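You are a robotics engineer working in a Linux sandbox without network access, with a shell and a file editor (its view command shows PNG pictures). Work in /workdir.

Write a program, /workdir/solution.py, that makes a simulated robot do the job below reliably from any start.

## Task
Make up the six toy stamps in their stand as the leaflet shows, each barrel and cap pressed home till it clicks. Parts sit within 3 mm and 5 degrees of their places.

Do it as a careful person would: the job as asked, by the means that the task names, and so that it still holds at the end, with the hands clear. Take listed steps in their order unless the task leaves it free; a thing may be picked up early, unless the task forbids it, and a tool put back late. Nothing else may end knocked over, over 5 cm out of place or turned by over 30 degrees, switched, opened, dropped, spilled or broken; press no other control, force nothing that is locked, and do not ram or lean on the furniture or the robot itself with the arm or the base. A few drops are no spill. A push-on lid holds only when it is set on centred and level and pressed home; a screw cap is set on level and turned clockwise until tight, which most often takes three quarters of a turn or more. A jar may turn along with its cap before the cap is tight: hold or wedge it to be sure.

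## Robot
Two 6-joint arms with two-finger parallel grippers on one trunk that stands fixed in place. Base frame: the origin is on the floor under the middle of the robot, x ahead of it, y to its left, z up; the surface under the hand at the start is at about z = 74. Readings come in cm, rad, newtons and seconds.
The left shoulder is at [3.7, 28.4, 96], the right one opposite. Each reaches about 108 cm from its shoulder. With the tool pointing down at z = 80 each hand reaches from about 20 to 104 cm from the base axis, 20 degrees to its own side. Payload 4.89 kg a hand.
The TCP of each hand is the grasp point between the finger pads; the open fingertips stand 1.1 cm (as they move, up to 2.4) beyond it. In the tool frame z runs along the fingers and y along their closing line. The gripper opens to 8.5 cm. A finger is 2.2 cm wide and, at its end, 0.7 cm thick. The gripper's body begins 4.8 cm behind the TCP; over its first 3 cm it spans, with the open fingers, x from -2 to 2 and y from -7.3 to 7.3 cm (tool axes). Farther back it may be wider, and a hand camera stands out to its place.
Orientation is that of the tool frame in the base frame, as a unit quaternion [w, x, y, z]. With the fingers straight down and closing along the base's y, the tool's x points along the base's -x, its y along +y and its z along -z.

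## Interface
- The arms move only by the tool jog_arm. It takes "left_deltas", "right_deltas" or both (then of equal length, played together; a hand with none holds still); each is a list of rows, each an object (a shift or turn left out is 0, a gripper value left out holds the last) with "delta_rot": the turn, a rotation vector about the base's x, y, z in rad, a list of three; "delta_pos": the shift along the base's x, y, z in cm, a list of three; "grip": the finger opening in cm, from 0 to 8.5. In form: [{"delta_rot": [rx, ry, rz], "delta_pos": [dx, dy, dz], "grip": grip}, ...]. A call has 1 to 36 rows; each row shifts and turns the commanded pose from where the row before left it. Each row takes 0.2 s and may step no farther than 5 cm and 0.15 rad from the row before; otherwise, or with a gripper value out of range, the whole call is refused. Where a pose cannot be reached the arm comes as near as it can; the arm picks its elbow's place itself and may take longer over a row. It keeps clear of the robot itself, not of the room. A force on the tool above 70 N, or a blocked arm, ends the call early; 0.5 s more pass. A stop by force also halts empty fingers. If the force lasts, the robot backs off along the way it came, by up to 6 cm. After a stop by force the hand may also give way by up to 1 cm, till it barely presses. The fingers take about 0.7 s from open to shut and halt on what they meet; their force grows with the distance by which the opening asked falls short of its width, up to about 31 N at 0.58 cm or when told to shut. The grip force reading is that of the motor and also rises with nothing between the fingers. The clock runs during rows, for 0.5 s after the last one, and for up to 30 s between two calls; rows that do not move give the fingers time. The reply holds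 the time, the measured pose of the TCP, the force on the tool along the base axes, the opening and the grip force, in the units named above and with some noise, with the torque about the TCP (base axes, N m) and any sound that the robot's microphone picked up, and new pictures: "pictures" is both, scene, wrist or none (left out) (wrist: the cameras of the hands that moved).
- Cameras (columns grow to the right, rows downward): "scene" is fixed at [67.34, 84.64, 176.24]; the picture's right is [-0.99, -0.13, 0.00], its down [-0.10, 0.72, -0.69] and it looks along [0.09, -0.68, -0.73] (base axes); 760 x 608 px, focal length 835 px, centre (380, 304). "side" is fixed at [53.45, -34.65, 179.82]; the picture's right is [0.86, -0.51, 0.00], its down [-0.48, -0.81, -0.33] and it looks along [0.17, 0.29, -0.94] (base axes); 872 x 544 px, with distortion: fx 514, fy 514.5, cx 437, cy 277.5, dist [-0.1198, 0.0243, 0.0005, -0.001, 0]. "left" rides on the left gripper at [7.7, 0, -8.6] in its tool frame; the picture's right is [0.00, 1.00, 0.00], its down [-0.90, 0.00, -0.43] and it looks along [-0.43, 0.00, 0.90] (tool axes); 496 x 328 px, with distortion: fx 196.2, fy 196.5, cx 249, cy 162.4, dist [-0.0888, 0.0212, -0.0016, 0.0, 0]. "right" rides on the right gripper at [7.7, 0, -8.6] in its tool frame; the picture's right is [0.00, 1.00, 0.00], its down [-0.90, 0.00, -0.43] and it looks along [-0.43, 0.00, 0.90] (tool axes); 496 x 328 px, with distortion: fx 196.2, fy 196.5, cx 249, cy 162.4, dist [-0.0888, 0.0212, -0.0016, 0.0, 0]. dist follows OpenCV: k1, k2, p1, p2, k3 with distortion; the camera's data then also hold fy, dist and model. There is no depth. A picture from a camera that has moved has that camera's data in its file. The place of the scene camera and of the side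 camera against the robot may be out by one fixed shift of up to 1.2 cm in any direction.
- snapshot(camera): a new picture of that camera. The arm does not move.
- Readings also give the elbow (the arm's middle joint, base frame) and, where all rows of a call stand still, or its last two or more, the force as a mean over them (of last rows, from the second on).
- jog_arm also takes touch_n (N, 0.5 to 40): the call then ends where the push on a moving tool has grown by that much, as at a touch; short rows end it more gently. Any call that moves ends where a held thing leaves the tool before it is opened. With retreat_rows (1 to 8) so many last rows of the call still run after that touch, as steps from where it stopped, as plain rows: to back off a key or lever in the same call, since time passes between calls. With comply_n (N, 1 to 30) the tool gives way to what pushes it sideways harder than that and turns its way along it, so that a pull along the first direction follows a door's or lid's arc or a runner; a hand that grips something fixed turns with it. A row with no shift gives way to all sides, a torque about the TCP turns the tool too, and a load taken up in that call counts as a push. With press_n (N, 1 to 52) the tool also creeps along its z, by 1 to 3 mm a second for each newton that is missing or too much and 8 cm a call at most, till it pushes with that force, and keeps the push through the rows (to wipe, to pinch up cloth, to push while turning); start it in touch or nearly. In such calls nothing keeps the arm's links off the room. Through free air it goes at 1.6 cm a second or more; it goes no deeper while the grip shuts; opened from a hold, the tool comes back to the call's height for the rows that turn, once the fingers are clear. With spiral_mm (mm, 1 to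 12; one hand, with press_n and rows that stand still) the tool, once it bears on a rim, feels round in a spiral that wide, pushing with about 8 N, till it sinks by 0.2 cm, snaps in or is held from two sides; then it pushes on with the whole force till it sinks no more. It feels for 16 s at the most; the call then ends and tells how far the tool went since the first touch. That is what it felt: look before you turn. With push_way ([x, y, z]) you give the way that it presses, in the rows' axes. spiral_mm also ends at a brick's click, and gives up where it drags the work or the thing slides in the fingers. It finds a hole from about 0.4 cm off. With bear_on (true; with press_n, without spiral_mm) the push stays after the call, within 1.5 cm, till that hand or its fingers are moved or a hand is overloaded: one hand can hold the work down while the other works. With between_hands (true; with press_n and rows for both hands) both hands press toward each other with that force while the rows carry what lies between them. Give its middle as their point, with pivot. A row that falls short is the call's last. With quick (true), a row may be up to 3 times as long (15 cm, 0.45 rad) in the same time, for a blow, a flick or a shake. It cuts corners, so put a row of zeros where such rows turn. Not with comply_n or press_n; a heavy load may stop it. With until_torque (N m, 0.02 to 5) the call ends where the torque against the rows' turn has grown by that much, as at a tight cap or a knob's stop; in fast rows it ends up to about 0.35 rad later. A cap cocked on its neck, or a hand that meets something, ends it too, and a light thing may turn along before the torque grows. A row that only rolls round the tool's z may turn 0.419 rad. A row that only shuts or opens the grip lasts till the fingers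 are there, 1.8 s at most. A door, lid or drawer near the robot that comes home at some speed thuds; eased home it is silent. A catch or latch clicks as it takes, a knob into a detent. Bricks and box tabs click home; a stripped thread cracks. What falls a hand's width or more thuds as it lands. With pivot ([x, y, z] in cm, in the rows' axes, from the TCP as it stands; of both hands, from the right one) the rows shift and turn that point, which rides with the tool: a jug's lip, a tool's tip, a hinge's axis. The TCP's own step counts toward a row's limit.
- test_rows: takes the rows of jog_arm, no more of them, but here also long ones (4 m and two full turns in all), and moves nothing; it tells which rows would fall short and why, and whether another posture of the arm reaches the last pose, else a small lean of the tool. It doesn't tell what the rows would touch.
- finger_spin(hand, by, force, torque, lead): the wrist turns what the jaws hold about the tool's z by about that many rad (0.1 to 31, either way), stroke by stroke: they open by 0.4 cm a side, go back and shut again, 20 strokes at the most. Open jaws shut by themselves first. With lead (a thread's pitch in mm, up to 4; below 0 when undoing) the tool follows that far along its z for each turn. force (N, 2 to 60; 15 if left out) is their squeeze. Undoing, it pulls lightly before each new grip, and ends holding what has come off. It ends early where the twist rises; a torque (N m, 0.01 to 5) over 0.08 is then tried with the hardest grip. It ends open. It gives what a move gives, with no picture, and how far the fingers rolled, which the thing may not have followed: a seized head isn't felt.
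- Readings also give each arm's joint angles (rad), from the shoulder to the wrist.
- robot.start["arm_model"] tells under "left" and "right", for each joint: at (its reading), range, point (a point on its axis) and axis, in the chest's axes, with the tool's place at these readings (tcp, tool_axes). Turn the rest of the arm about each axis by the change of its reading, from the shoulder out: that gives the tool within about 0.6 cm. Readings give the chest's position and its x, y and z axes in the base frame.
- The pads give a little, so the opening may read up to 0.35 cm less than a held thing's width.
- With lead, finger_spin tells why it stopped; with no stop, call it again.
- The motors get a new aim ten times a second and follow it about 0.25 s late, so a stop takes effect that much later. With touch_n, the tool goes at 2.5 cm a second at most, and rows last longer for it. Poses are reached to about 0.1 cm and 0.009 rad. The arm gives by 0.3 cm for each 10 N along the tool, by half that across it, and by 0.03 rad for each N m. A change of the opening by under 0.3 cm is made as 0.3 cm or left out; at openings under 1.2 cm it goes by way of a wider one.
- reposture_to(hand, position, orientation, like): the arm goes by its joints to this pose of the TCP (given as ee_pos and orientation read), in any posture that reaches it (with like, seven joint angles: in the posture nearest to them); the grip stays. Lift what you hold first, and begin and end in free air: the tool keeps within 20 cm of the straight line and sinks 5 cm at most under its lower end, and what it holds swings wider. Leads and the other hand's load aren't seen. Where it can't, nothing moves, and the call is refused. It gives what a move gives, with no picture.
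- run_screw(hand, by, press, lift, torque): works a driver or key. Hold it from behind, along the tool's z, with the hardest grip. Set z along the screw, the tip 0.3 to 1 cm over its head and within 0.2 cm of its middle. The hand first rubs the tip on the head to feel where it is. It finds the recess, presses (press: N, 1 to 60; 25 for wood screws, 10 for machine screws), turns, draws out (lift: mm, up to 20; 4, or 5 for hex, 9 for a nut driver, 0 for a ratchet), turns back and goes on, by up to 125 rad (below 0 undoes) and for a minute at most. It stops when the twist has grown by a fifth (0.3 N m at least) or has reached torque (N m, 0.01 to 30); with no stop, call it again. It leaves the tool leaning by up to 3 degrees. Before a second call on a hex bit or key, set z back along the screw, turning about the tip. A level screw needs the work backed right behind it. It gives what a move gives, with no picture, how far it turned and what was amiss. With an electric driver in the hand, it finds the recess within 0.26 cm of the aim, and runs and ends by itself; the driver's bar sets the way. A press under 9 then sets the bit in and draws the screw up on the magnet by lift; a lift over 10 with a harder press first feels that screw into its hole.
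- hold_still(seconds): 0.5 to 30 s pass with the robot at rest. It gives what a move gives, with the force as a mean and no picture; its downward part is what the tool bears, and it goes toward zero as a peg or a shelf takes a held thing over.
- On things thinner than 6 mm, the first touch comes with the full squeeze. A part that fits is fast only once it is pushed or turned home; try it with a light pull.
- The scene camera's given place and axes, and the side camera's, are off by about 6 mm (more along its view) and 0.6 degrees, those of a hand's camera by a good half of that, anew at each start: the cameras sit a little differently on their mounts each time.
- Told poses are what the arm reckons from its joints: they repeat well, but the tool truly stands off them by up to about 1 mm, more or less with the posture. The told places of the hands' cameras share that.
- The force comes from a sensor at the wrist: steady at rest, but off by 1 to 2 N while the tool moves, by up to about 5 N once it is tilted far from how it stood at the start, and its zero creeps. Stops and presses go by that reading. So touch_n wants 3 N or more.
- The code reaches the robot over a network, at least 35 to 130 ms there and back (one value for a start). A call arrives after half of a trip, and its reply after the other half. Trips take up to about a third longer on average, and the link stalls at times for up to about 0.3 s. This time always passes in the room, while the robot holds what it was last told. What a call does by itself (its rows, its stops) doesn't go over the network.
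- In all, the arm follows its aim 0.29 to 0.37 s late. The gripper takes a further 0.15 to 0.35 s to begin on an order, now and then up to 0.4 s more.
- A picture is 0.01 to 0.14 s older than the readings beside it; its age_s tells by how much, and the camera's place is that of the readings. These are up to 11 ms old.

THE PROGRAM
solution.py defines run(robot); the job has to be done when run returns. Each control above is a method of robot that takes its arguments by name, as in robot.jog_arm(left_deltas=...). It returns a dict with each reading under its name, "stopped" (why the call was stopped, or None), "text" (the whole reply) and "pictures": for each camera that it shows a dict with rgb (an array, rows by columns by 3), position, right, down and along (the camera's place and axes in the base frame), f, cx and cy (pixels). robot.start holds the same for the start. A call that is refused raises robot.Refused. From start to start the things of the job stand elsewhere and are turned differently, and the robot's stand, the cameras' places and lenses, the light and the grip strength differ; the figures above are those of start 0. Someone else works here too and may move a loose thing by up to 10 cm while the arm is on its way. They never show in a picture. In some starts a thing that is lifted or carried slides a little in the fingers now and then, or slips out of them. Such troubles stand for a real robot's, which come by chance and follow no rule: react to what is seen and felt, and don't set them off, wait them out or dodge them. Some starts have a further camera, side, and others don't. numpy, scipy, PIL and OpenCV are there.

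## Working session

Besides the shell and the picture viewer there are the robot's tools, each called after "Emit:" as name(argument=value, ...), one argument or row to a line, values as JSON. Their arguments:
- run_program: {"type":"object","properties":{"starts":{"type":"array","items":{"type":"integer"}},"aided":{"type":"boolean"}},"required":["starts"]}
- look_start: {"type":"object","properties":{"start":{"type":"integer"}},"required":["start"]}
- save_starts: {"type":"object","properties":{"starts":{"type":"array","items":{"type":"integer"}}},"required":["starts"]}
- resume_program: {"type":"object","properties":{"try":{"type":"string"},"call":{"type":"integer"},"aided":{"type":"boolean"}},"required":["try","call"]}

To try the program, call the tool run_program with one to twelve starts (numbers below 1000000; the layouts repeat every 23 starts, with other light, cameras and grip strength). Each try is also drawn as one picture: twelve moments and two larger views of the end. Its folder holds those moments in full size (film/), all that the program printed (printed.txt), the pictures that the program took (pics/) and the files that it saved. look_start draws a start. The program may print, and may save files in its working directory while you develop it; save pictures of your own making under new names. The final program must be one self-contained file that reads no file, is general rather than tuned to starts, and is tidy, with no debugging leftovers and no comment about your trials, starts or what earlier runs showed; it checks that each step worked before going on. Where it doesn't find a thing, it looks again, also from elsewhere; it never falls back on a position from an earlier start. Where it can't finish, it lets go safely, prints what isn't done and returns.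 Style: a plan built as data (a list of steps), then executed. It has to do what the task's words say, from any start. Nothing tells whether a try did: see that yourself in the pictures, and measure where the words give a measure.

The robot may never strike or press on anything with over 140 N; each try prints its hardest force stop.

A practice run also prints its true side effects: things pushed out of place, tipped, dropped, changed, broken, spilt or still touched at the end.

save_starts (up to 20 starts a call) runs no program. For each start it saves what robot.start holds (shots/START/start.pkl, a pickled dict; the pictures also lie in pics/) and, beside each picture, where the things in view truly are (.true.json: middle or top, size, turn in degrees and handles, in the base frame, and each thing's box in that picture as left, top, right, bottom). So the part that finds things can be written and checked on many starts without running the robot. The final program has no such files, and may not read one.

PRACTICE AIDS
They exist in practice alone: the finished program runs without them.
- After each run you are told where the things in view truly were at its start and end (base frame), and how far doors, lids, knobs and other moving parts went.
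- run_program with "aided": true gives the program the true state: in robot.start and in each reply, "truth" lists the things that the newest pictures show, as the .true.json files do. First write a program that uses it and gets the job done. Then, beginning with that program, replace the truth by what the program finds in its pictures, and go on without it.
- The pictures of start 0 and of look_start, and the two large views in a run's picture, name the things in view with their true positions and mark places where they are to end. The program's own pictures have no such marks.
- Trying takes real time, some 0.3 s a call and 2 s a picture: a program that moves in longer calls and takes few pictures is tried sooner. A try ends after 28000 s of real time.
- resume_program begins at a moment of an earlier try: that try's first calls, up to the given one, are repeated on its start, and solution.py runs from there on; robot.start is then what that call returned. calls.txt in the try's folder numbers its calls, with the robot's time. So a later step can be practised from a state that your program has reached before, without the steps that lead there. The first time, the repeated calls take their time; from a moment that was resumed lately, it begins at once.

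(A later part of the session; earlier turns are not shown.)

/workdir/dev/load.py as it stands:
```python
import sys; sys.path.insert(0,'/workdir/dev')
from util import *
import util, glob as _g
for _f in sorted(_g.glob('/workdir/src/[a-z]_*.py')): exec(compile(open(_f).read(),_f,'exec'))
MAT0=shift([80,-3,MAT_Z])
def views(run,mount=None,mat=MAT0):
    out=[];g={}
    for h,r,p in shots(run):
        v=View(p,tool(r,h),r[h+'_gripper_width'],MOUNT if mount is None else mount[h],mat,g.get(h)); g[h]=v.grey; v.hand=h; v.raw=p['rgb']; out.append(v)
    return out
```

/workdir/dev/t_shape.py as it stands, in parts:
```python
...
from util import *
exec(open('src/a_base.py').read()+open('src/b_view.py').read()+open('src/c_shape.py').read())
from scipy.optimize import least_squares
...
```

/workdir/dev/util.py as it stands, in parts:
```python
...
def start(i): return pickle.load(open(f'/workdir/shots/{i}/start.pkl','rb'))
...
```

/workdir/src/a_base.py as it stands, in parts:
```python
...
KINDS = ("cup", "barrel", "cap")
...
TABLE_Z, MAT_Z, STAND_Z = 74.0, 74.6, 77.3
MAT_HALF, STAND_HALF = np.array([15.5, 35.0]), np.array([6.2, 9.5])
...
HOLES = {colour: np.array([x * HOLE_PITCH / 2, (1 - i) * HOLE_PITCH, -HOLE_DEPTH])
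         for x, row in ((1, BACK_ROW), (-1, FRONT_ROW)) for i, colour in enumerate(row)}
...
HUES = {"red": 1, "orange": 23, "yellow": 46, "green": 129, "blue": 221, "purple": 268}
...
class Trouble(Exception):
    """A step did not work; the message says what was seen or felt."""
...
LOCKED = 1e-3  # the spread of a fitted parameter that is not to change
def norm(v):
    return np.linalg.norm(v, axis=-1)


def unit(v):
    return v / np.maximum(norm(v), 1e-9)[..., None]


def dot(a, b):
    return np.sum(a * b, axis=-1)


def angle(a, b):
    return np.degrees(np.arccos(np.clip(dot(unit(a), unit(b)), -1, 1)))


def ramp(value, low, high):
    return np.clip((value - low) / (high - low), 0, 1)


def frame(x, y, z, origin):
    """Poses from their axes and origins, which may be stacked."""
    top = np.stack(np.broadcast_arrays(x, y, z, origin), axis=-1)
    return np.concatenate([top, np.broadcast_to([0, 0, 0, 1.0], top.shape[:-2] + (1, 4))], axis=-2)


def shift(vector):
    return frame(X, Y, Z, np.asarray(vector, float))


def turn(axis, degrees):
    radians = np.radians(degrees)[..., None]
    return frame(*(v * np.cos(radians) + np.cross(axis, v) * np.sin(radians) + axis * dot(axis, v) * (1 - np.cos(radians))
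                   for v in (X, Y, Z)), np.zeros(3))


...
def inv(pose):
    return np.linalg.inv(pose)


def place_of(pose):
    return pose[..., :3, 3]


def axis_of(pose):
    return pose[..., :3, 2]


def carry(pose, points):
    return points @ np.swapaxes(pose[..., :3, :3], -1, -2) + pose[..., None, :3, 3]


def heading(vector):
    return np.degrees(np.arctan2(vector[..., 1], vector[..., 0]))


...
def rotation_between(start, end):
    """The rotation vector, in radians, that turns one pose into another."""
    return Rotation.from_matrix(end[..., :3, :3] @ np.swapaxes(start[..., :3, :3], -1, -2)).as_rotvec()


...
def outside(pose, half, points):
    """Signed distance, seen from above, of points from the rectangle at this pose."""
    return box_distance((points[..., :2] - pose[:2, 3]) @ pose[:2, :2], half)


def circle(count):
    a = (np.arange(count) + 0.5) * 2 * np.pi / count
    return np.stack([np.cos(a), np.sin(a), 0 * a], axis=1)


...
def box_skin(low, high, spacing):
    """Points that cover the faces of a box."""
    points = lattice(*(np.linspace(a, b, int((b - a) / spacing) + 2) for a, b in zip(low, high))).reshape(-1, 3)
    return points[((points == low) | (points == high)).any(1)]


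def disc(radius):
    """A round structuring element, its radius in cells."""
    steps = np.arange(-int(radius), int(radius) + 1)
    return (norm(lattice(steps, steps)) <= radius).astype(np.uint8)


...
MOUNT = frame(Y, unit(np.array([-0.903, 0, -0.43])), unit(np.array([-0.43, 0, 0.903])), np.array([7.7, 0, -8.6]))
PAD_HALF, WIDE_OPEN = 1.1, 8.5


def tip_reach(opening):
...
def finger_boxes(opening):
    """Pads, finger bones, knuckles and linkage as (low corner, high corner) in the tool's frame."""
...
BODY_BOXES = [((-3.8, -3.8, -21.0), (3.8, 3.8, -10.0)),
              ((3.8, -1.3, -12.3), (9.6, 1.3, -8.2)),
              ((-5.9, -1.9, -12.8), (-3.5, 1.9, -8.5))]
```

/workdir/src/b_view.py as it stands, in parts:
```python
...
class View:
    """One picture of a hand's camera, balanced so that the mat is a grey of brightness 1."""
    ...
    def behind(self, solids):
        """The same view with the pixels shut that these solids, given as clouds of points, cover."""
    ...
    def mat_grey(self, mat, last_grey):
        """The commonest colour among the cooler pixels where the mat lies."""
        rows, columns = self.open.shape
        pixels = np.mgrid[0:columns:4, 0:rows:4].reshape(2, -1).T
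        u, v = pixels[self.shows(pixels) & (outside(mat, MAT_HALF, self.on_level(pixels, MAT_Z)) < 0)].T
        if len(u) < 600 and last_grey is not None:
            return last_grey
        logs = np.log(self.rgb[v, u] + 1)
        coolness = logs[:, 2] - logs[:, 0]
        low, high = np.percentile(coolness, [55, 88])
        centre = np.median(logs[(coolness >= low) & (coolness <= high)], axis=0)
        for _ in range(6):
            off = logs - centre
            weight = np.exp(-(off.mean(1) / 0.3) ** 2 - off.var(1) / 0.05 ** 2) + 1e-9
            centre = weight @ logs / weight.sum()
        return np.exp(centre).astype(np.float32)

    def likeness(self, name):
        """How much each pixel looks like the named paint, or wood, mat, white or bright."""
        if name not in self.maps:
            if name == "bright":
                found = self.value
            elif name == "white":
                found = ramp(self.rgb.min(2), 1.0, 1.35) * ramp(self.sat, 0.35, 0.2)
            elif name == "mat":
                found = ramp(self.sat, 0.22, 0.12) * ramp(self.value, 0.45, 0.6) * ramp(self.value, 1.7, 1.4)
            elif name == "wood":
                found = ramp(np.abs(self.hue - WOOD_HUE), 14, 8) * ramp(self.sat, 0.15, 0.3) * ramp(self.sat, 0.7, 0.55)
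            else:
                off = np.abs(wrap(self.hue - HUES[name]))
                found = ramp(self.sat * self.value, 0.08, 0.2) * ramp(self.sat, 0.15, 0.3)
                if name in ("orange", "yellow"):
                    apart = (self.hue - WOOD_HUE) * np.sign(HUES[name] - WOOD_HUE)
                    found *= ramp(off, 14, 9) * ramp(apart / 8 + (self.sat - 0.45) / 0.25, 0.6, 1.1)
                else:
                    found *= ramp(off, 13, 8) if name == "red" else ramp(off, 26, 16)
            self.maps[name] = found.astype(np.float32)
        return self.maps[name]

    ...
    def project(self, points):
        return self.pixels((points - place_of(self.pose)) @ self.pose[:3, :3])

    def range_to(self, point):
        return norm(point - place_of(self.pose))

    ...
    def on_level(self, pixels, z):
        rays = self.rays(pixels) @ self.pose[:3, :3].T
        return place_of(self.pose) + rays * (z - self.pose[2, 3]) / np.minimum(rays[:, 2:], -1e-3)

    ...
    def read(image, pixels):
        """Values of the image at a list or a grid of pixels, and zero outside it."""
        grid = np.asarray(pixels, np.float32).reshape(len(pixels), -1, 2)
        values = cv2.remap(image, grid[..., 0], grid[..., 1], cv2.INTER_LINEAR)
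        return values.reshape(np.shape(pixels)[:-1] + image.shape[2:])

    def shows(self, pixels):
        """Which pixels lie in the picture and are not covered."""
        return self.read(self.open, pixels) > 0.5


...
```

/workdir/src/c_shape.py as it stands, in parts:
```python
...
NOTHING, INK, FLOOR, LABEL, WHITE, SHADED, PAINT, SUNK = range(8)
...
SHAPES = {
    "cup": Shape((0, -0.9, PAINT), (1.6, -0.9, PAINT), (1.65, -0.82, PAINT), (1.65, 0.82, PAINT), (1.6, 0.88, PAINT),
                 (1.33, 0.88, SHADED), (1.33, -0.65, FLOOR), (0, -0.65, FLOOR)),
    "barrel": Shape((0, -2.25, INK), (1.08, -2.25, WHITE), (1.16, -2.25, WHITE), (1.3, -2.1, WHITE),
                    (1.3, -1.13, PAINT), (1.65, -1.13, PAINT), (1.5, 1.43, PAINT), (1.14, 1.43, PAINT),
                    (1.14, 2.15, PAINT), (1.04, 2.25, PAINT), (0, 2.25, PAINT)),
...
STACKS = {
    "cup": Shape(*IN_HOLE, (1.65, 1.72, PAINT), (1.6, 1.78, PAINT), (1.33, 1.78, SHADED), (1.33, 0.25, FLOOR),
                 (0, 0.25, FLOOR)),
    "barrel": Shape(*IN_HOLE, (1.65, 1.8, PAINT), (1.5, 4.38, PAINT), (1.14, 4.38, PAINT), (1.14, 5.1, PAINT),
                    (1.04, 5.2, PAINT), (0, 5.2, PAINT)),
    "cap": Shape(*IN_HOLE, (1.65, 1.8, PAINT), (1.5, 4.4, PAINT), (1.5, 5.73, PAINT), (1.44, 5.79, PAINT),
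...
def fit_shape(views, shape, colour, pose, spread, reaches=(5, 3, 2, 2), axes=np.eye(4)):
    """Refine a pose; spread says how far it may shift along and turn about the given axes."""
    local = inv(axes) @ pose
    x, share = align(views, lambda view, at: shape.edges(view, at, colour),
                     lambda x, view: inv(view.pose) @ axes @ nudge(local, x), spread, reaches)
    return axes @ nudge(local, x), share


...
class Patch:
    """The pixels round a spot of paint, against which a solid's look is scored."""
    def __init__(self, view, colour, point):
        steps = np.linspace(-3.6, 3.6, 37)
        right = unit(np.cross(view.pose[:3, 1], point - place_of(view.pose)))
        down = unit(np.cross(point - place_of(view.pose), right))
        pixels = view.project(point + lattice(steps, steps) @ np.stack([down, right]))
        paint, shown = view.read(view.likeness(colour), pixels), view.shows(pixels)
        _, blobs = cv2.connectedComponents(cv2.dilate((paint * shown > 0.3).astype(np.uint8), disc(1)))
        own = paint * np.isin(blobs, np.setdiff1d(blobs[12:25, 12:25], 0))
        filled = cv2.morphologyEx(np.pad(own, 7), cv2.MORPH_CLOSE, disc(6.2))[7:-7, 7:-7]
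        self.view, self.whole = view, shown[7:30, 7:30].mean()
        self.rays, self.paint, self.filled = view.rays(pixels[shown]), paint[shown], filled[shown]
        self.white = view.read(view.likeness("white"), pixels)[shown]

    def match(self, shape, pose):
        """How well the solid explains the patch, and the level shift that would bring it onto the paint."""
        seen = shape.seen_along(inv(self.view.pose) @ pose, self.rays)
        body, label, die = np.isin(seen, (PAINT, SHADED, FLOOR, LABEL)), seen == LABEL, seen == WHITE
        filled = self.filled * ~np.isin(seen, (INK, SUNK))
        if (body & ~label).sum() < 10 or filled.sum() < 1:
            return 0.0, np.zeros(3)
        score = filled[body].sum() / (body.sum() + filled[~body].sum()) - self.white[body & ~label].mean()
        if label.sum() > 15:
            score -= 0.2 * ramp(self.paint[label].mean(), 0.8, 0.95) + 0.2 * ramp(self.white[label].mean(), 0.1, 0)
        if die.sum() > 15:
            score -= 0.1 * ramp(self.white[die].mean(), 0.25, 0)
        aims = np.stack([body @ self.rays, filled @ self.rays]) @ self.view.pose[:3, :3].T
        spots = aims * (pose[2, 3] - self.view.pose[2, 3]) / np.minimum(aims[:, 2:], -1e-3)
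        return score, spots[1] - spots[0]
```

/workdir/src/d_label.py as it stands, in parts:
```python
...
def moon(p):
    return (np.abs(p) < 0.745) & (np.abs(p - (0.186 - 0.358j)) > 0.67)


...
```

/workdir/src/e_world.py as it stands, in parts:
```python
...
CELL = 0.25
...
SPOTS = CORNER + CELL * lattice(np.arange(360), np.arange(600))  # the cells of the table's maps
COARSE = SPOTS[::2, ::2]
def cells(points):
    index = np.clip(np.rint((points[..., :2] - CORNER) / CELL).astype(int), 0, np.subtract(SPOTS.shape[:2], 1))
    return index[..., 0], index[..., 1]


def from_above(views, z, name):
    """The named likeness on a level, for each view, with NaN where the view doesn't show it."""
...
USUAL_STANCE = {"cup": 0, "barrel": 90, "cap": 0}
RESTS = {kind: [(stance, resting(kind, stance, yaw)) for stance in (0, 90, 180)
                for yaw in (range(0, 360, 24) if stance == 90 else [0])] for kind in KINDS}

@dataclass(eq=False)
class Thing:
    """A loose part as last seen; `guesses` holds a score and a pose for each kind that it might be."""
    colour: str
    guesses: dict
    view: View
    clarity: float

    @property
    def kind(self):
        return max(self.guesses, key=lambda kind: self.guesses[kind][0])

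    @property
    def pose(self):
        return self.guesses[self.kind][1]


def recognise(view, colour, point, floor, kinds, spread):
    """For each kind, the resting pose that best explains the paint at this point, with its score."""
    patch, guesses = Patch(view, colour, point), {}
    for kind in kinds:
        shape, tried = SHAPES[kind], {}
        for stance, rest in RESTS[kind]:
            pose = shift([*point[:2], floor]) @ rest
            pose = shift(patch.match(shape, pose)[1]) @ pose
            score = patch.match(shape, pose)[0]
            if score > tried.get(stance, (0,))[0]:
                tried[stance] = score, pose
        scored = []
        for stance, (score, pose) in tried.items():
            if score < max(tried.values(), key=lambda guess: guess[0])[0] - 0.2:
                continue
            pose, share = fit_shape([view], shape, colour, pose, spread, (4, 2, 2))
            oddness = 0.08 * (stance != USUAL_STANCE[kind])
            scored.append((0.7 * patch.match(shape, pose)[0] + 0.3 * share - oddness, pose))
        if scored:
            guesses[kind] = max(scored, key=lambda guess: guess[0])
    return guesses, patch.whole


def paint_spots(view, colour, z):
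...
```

```bash
cd /workdir; sed -i "s/np.arange(0.1, [0-9.]*, 0.05)/np.arange(0.1, 0.96, 0.05)/; s/0.186 - 0.358j/0.174 - 0.364j/" src/d_label.py
python - <<'E'
s=open('src/e_world.py').read()
s=s[:s.index('@dataclass(eq=False)')]+'''@dataclass(eq=False)
class Thing:
    """A loose part as last seen; `guesses` holds a score and a pose for each kind that it might be."""
    colour: str
    guesses: dict
    view: View = None
    clarity: float = 0.0

    @property
    def kind(self):
        return max(self.guesses, key=lambda kind: self.guesses[kind][0])

    @property
    def score(self):
        return self.guesses[self.kind][0]

    @property
    def pose(self):
        return self.guesses[self.kind][1]


def recognise(patch, colour, foot, kinds, spread):
    """For each kind, the pose resting near the foot point that best explains the patch, with its score."""
    guesses = {}
    for kind in kinds:
        shape, rough, fitted = SHAPES[kind], {}, []
        for stance, rest in RESTS[kind]:
            pose = shift(foot) @ rest
            pose = shift(patch.match(shape, pose)[1]) @ pose
            score = patch.match(shape, pose)[0]
            if score > rough.get(stance, (0,))[0]:
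                rough[stance] = score, pose
        for stance, (score, pose) in rough.items():
            if score > max(best for best, _ in rough.values()) - 0.2:
                pose, share = fit_shape([patch.view], shape, colour, pose, spread, (4, 2, 2))
                oddness = 0.08 * (stance != USUAL_STANCE[kind])
                fitted.append((0.7 * patch.match(shape, pose)[0] + 0.3 * share - oddness, pose))
        if fitted:
            guesses[kind] = max(fitted, key=lambda guess: guess[0])
    return guesses


def paint_spots(view, z):
    """Colour and place of each part's worth of paint on this level that has mat or table round it."""
    def smooth(values, kernel):
        sums = [cv2.filter2D(v.astype(np.float32), -1, kernel / kernel.sum()) for v in (values.filled(0), ~values.mask)]
        return sums[0] / np.maximum(sums[1], 0.1)
    ring = (disc(9.9) - np.pad(disc(6.9), 3)).astype(np.float32)
    ground = smooth(from_above([view], z, "ground")[0], ring)
    for colour in HUES:
        seen = from_above([view], z, colour)[0]
        paint = cv2.morphologyEx(seen.filled(0).astype(np.float32), cv2.MORPH_CLOSE, disc(2.4))
        paint = cv2.GaussianBlur(paint, (0, 0), 2.2)
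        peaks = (paint > 0.25 + smooth(seen, ring)) & (paint >= cv2.dilate(paint, disc(5.2))) & (ground > 0.2)
        yield from ((colour, np.r_[spot, z]) for spot in COARSE[peaks])


MARGINS = (0.25, 0.6, 1.25)  # how far sideways the three height maps stand off from things
TRAY_TOP, LEAFLET_SLOPE = TABLE_Z + 10, 1.75


class World:
    """The mat, the stand with what is built in it, the loose parts, and what else is in the way."""

    def __init__(self):
        self.mat = self.stand = None
        self.fixed = np.full(SPOTS.shape[:2], TABLE_Z, np.float32)
        self.things = []
        self.built = {colour: 0 for colour in HUES}  # how many parts of each stamp are in the stand
        self.play = {colour: np.zeros(3) for colour in HUES}  # where each stamp stands within its hole

    def map_fixed(self, views):
        """Heights of table, mat and stand, of the leaflet that leans behind the mat and of the tray beside it."""
        heights = np.where(outside(self.mat, MAT_HALF, SPOTS) < 0, MAT_Z, TABLE_Z)
        heights[outside(self.stand, STAND_HALF, SPOTS) < 0] = STAND_Z
        pale = from_above(views, TABLE_Z, "pale").mean(0).filled(0).astype(np.float32)
        pale = cv2.resize(pale, None, fx=2, fy=2) > 0.5
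        x, y = np.moveaxis((SPOTS - self.mat[:2, 3]) @ self.mat[:2, :2], -1, 0) / MAT_HALF[:, None, None]

        def filled(zone):
            """The convex outline of the largest pale area in the zone, small things left out."""
            mask = cv2.morphologyEx((pale & zone).astype(np.uint8), cv2.MORPH_CLOSE, disc(10))
            blobs = cv2.findContours(cv2.morphologyEx(mask, cv2.MORPH_OPEN, disc(7)), cv2.RETR_EXTERNAL,
                                     cv2.CHAIN_APPROX_SIMPLE)[0]
            hulls = [cv2.convexHull(blob) for blob in sorted(blobs, key=cv2.contourArea)[-1:]]
            return cv2.drawContours(np.zeros_like(mask), hulls, -1, 1, -1)
        leaflet = np.maximum.accumulate(filled((x > 1.08) & (x < 2.1) & (np.abs(y) < 1.05)), axis=0)
        heights += LEAFLET_SLOPE * CELL * np.cumsum(leaflet, axis=0) + 0.5 * leaflet
        for side in (-1, 1):
            tray = cv2.dilate(filled((side * y > 1.15) & (x > -1.1) & (x < 2.1)), disc(2))
            heights = np.maximum(heights, tray * TRAY_TOP)
        self.fixed = heights.astype(np.float32)

    def floor(self, point):
        """Height of what a part would rest on there."""
        slabs = ((self.stand, STAND_HALF), (self.mat, MAT_HALF))
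        return next((pose[2, 3] for pose, half in slabs if outside(pose, half, point) < 0), TABLE_Z)

    def uneven(self, point):
        """Whether a part there might lie across an edge or a hole."""
        return abs(outside(self.mat, MAT_HALF, point)) < 2.4 or outside(self.stand, STAND_HALF, point) < 2.0

    def seat(self, colour, stand=None):
        """The pose of a stamp's foot in its hole."""
        return (self.stand if stand is None else stand) @ shift(HOLES[colour] + self.play[colour])

    def solids(self, without=()):
        """Shape and pose of the loose parts and the stamps, without the given things and colours of stamps."""
        return ([(SHAPES[thing.kind], thing.pose) for thing in self.things if thing not in without]
                + [(STACKS[KINDS[count - 1]], self.seat(colour)) for colour, count in self.built.items()
                   if count and colour not in without])

    def relief(self, without=()):
        """Maps of the top height of everything, one for each margin."""
        heights = self.fixed.copy()
        for shape, pose in self.solids(without):
            points = carry(pose, shape.skin)
            np.maximum.at(heights, cells(points), points[:, 2])
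        return np.stack([cv2.dilate(heights, disc(margin / CELL + 0.2)) for margin in MARGINS])

    def sight(self, view, point, without=()):
        """The view with all shut that may hide what is at the point."""
        nearer = [carry(pose, shape.hull) for shape, pose in self.solids(without)]
        nearer = [hull for hull in nearer if view.range_to(hull).min() < view.range_to(point) - 1.5]
        if outside(self.stand, STAND_HALF, point) > 0:
            block = carry(self.stand, box_skin([*-STAND_HALF, MAT_Z - STAND_Z], [*STAND_HALF, 0], 2))
            line = np.linspace(point, place_of(view.pose), 40)
            if (outside(self.stand, STAND_HALF, line[line[:, 2] < STAND_Z + 1.5]) < 0.5).any():
                nearer.append(block)
        return view.behind(nearer)

    def without_stand_paint(self, view):
        """The view with the stamps and the coloured name on the stand's front shut."""
        covers = [carry(pose, shape.hull * [1.15, 1.15, 1.04]) for shape, pose in self.solids(self.things)]
        if place_of(inv(self.stand) @ view.pose)[0] < -STAND_HALF[0]:
            front = box_skin([-STAND_HALF[0] - 0.1, -8.5, -2.6], [-STAND_HALF[0], 8.5, -0.1], 2)
            covers.append(carry(self.stand, front))
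        return view.behind(covers)

    def update(self, view, afresh=None):
        """Bring the loose parts up to date with a view; those of the colour `afresh` are all judged anew."""
        open_view, eye = self.without_stand_paint(view), place_of(view.pose)

        def in_range(point):
            return view.range_to(point) < 45 and angle(point - eye, -Z) < 56
        for thing in [thing for thing in self.things if in_range(place_of(thing.pose))]:
            sight = self.sight(open_view, place_of(thing.pose), [thing])
            pixels = view.project(carry(thing.pose, SHAPES[thing.kind].hull * 0.85))
            if sight.shows(pixels).mean() > 0.8 and view.read(view.likeness(thing.colour), pixels).mean() < 0.1:
                self.things.remove(thing)
        for colour, point in paint_spots(open_view, MAT_Z + 1.2):
            on_stand = point + (eye - point) * (STAND_Z - MAT_Z) / (eye[2] - point[2])
            point = on_stand if outside(self.stand, STAND_HALF, on_stand) < 0 else point
            if in_range(point) and self.built[colour] < len(KINDS):
                self.note(view, open_view, colour, point, colour == afresh)

    def note(self, view, open_view, colour, point, afresh):
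        """Take in the paint seen at a point, unless a thing there is known from a better view."""
        ray = unit(point - place_of(view.pose))
        known = [thing for thing in self.things
                 if thing.colour == colour and norm(np.cross(place_of(thing.pose) - point, ray)) < 1.8]
        patch = Patch(self.sight(open_view, point, known), colour, point)
        clarity = patch.whole ** 6 / view.range_to(point)
        for thing in known:
            still_there = patch.whole < 0.8 or patch.match(SHAPES[thing.kind], thing.pose)[0] > 0.6
            if still_there and clarity < thing.clarity * (0.5 if afresh else 1.25):
                return
        spread = [0.5, 0.5, 0.1, 4, 4, 15] if self.uneven(point) else [0.5, 0.5, LOCKED, LOCKED, LOCKED, 15]
        guesses = recognise(patch, colour, [*point[:2], self.floor(point)], KINDS[self.built[colour]:], spread)
        new = Thing(colour, guesses, view, clarity)
        if guesses and new.score > 0.33:
            clash = [thing for thing in self.things if norm((place_of(thing.pose) - place_of(new.pose))[:2]) < 2.2]
            if all(thing.colour == colour or thing.score < new.score for thing in clash):
                self.things = [thing for thing in self.things if thing not in known + clash] + [new]


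'''
open('src/e_world.py','w').write(s)
s=open('src/b_view.py').read()
s=s.replace('''            elif name == "wood":''','''            elif name == "pale":
                found = ramp(self.sat, 0.26, 0.18) * ramp(self.value, 0.5, 0.7)
            elif name == "ground":
                found = np.maximum(self.likeness("mat"), self.likeness("wood") * ramp(self.value, 0.7, 0.9))
            elif name == "wood":''').replace("or wood, mat, white or bright.","or like wood, mat, white and so on.")
s=s.replace("u, v = pixels[self.shows(pixels) & (outside(mat, MAT_HALF, self.on_level(pixels, MAT_Z)) < 0)].T",
"on_mat = outside(WORKSPACE if mat is None else mat, MAT_HALF, self.on_level(pixels, MAT_Z)) < 0\n        u, v = pixels[self.shows(pixels) & on_mat].T")
open('src/b_view.py','w').write(s)
s=open('src/a_base.py').read()
s=s.replace("PAD_HALF, WIDE_OPEN = 1.1, 8.5\n","PAD_HALF, WIDE_OPEN = 1.1, 8.5\nWORKSPACE = shift([80, 0, MAT_Z])  # the middle of what both hands reach\n")
open('src/a_base.py','w').write(s)
s=open('src/c_shape.py').read()
s=s.replace('''        filled = self.filled * ~np.isin(seen, (INK, SUNK))
''','''        filled = np.where(die, self.paint, self.filled) * ~np.isin(seen, (INK, SUNK))
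''').replace('''        self.white = view.read(view.likeness("white"), pixels)[shown]''','''        self.white = (view.read(view.likeness("white"), pixels) * (1 - paint))[shown]''')
open('src/c_shape.py','w').write(s)
E
cat > src/f_arm.py <<'E'
# ----------------------------------------------------------------------------- the arms

Held = namedtuple("Held", "kind colour pose width")  # the pose is the part's in the tool's frame

MAX_REACH, MAX_ROLL, MAX_TILT = 81.3, 164, 58
HOVER = 4.5  # how far a hand waits above the place where it is to work
JOINT_BALL = np.concatenate([[-Z], circle(7) * 0.6 - 0.8 * Z, circle(12) * 0.95 - 0.3 * Z]) * 6.3


def hand_points(opening):
    """Points that cover the hand in the tool's frame, and the height that each should keep above things."""
    boxes = [(box, 0.75, 0.1) if i % 4 < 2 else (box, 1.5, 0.4) for i, box in enumerate(finger_boxes(opening))]
    clouds = [(box_skin(*box, spacing), berth) for box, spacing, berth in boxes + [(b, 2, 0.6) for b in BODY_BOXES]]
    return np.concatenate([c for c, _ in clouds]), np.concatenate([np.full(len(c), berth) for c, berth in clouds])


class Arm:
    """One arm: where it can go, how it gets there, and what its hand sees, feels and holds."""

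    def __init__(self, robot, name, world):
        self.robot, self.name, self.world = robot, name, world
        self.side = 1 if name == "left" else -1
        self.shoulder = np.array([6, 42 * self.side, 96.0])
        self.rest = shift([52, 42 * self.side, 100]) @ turn(Y, 180)
        self.mount, self.stand, self.grey = MOUNT, None, None
        self.held, self.clicks = None, 0
        self.take_in(robot.start)

    def take_in(self, reply):
        w, *xyz = reply[self.name + "_orientation"]
        self.tool = frame(*Rotation.from_quat([*xyz, w]).as_matrix().T, np.array(reply[self.name + "_ee_pos"]))
        self.opening, self.reply = reply[self.name + "_gripper_width"], reply
        sounds = [line for line in reply.get("text", "").splitlines() if line.startswith("heard")]
        self.clicks += any("snap" in line or "click" in line for line in sounds)

    # ---- kinematics

    def wrist(self, places, axes):
        """The wrist's joints from the hand to the forearm's end, and the direction of its middle link."""
        centre = places - 24.2 * axes
        away = centre - self.shoulder
        bearing = np.radians(heading(away)) + self.side * np.arcsin(13.4 / np.maximum(norm(away[..., :2]), 14))
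        hinge = np.stack([-np.sin(bearing), np.cos(bearing), 0 * bearing], axis=-1)
        link = unit(np.cross(axes, hinge))
        joints = [centre] + [centre - 10 * link + self.side * offset * hinge for offset in (0, 6.7, 13.4)]
        return np.stack(joints, axis=-2), link

    def reach(self, tools):
        return norm(self.wrist(place_of(tools), axis_of(tools))[0][..., -1, :] - self.shoulder)

    def roll(self, tools):
        link = self.wrist(place_of(tools), axis_of(tools))[1]
        return np.degrees(np.arctan2(dot(link, tools[..., :3, 1]), -dot(link, tools[..., :3, 0])))

    def between(self, start, goal, shares):
        """Poses on the way from start to goal, the last joint turning straight from one angle to the other."""
        def mixed(of):
            return np.multiply.outer(1 - shares, of(start)) + np.multiply.outer(shares, of(goal))
        places, axes, rolls = mixed(place_of), unit(mixed(axis_of)), mixed(self.roll)
        link = self.wrist(places, axes)[1]
        return frame(-link, np.cross(link, axes), axes, places) @ turn(Z, rolls)

    def headroom(self, tools, opening, relief, load=np.zeros((0, 3))):
        """For each height map and pose, how far the hand, its wrist and its load could sink."""
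        points, berth = hand_points(opening)
        joints = self.wrist(place_of(tools), axis_of(tools))[0]
        hand = carry(tools, points) - Z * berth[:, None]
        cloud = np.concatenate([hand, carry(tools, load), (joints[:, :, None] + JOINT_BALL).reshape(len(tools), -1, 3)], 1)
        rows, columns = cells(cloud)
        return (cloud[..., 2] - relief[:, rows, columns]).min(-1)

    def cost(self, tools, opening, relief, wanted=True, lift=HOVER):
        """How awkward each pose is for this arm; infinite where it is out of reach or meets something."""
        reach = np.maximum(self.reach(tools), self.reach(shift(Z * lift) @ tools))
        roll, tilt = np.abs(self.roll(tools)), angle(axis_of(tools), -Z)
        across = -self.side * np.minimum(0, 24.2 * self.side * -tools[..., 1, 2]) - 0 * reach
        across = -self.side * tools[..., 1, 3] + np.maximum(24.2 * self.side * tools[..., 1, 2], 0)
        able = wanted & (reach < MAX_REACH - 0.6) & (roll < MAX_ROLL) & (tilt < MAX_TILT) & (across < 24)
        costs = np.full(able.shape, np.inf)
        if able.any():
            free = self.headroom(tools[able], opening, relief) > 0
            costs[able] = np.array([np.inf, 3.0, 0.8, 0.0])[free.sum(0)]
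        return (costs + ramp(reach, MAX_REACH - 4, MAX_REACH) + ramp(roll, 120, MAX_ROLL) + (roll / 200) ** 2
                + 2 * ramp(tilt, 45, MAX_TILT) + ramp(across, 0, 24))

    # ---- motion

    def play(self, rows, **options):
        """Run rows in one call; gives the reason for an early end, and checks that the load is still held."""
        try:
            self.take_in(self.robot.jog_arm(**{self.name + "_deltas": rows}, **options))
        except self.robot.Refused as refusal:
            raise Trouble(f"a move was refused: {refusal}") from refusal
        if self.held and self.opening < self.held.width - 0.55:
            held, self.held = self.held, None
            raise Trouble(f"the {held.colour} {held.kind} is no longer between the fingers")
        return self.reply["stopped"]

    def follow(self, path, opening=None, opening_from=0):
        """Go through the poses of a path; the opening, if given, is set from the given pose on."""
        poses = np.concatenate([[self.tool], path])
        steps = zip(np.diff(place_of(poses), axis=0), rotation_between(poses[:-1], poses[1:]))
        rows = [{"delta_pos": move.tolist(), "delta_rot": spin.tolist()} for move, spin in steps]
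        if opening is not None and abs(opening - self.opening) > 0.15:
            rows[opening_from]["grip"] = opening
        for first in range(0, len(rows), 36):
            if stopped := self.play(rows[first:first + 36]):
                raise Trouble(f"the {self.name} arm was stopped: {stopped}")

    def leg(self, start, goal, pace=4.4):
        """A path that starts and ends gently, no step longer than the pace or than a row may turn."""
        fine = self.between(start, goal, np.linspace(0, 1, 21))
        effort = max(norm(place_of(goal) - place_of(start)) / pace, 20 * norm(rotation_between(fine[:-1], fine[1:])).max() / 0.135)
        time = np.linspace(0, 1, int(1.5 * effort) + 2)[1:]
        return self.between(start, goal, time * time * (3 - 2 * time))

    def move(self, goal, pace=1.5):
        """Go straight to a pose near by."""
        self.follow(self.leg(self.tool, goal, pace))

    def raised(self, tool, height):
        """The pose lifted to a height, if it is lower, and drawn in as far as the arm needs."""
        tool = shift(Z * max(height - tool[2, 3], 0)) @ tool
        while self.reach(tool) > MAX_REACH:
            tool = shift(0.2 * unit((self.shoulder - place_of(tool)) * [1, 1, 0])) @ tool
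        return tool

    def travel(self, goal, opening=None):
        """Go up, across at a height that clears everything, and down to the goal."""
        sweep, relief = self.between(self.tool, goal, np.linspace(0, 1, 50)), self.world.relief()[-1:]
        load = carry(self.held.pose, SHAPES[self.held.kind].hull) if self.held else np.zeros((0, 3))
        room = np.minimum(*(self.headroom(sweep, width, relief, load)[0]
                            for width in (self.opening, self.opening if opening is None else opening)))
        height = (sweep[:, 2, 3] - room).max() + 1.2
        up, over = self.raised(self.tool, height), self.raised(goal, height)
        rise = self.leg(self.tool, up, 2.5)
        self.follow(np.concatenate([rise, self.leg(up, over), self.leg(over, goal, 2.5)]), opening, len(rise))
        if norm(place_of(goal) - place_of(self.tool)) > 0.2:
            self.move(goal)
        if opening is not None and abs(opening - self.opening) > 0.3:
            self.set_fingers(opening)

    def lift(self, height=HOVER):
        self.move(self.raised(self.tool, self.tool[2, 3] + height))

    def feel(self, depth, force, step=0.12):
        """Sink by at most the depth, till the push has grown by the force; tells whether it did."""
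        count = min(int(depth / step) + 1, 34)
        return bool(self.play([{"delta_pos": [0, 0, -depth / count]}] * count + [{}, {}], touch_n=force))

    def set_fingers(self, opening):
        self.play([{"grip": opening}, {}])

    def park(self):
        if norm(place_of(self.tool) - place_of(self.rest)) > 1:
            self.travel(self.rest)

    def look(self):
        self.play([{}], pictures="wrist")
        view = View(self.reply["pictures"][self.name], self.tool, self.opening, self.mount, self.world.mat, self.grey)
        self.grey = view.grey
        return view


E
sed -i '/across = -self.side \* np.minimum(0, 24.2/d' src/f_arm.py
python - <<'E'
exec(open('/workdir/dev/load.py').read())
for i in range(23):
    S=start(i); m=S['arm_model']['left']
    if i<1: print(S.keys(), {k:(v if k!='joints' else v[:2]) for k,v in m.items()} if isinstance(m,dict) else m)
    print(S['chest position'],end='')
class Rb: start=start(0)
a=Arm(Rb,'right',World()); print(a.tool.round(2),a.roll(a.tool),a.reach(a.tool))
G=shift([80,-20,90])@turn(Z,70)@turn(Y,150); P=a.between(a.tool,G,np.array([0,.5,1.])); print(np.abs(P[0]-a.tool).max(),np.abs(P[2]-G).max(),len(hand_points(4.4)[0]),len(a.leg(a.tool,G)))
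E
```

```text
dict_keys(['stopped', 'text', 'clock', 'left_ee_pos', 'left_orientation', 'left_ft_force', 'left_torque', 'left_gripper_width', 'left_grip_force', 'left_joint angles', 'left_elbow', 'right_ee_pos', 'right_orientation', 'right_ft_force', 'right_torque', 'right_gripper_width', 'right_grip_force', 'right_joint angles', 'right_elbow', 'chest position', 'chest axes', 'pictures', 'arm_model']) {'at': [0.16633, 0.32149, 0.0, 1.47969, 1.80066, 1.57115, 0.16633], 'range': [[-2.96706, 2.96706], [-1.65806, 1.95477], [0.0, 0.0], [0.03491, 2.86234], [-1.15192, 4.76475], [-2.96706, 2.96706], [-3.05433, 3.05433]], 'point': [[6.0, 42.0, 0.0], [3.72, 28.39, 0.0], [3.72, 28.39, 0.0], [19.13, 39.09, 40.32], [56.77, 32.77, 31.37], [54.67, 20.25, 31.37], [64.52, 18.6, 21.36]], 'axis': [[0.0, 0.0, -1.0], [0.1655, 0.9862, 0.0], [0.0, 0.0, 0.0], [0.1655, 0.9862, 0.0], [-0.1655, -0.9862, 0.0], [0.9862, -0.1655, -0.0006], [0.0005, -0.0005, 1.0]], 'slides': [False, False, False, False, False, False, False], 'tcp': [64.51, 18.6, 7.16], 'tool_axes': [[-1.0, -0.0001, 0.0005], [-0.0001, 1.0, 0.0005], [-0.0005, 0.0005, -1.0]]}
[-0.0, 0.0, 96.01][0.01, -0.01, 95.98][-0.01, -0.0, 96.01][-0.01, 0.0, 95.99][-0.01, -0.01, 96.0][-0.01, -0.0, 96.01][-0.0, -0.0, 95.99][0.01, 0.03, 95.99][-0.01, 0.0, 95.98][-0.0, -0.0, 96.01][0.0, 0.0, 96.01][-0.0, 0.0, 96.0][0.02, 0.01, 96.02][-0.02, -0.0, 96.0][0.01, -0.0, 96.0][-0.01, 0.02, 96.03][0.0, -0.01, 96.01][0.01, -0.02, 95.99][0.02, 0.01, 96.0][0.0, -0.01, 95.99][-0.0, -0.0, 95.99][0.02, -0.01, 96.0][0.0, -0.01, 95.99][[ -1.     0.     0.    61.43]
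 [ -0.     1.    -0.   -33.97]
 [ -0.    -0.    -1.   101.52]
 [  0.     0.     0.     1.  ]] -5.553564538036416 53.366671460121154
3.3306690738754696e-16 5.551115123125783e-17 724 16
```

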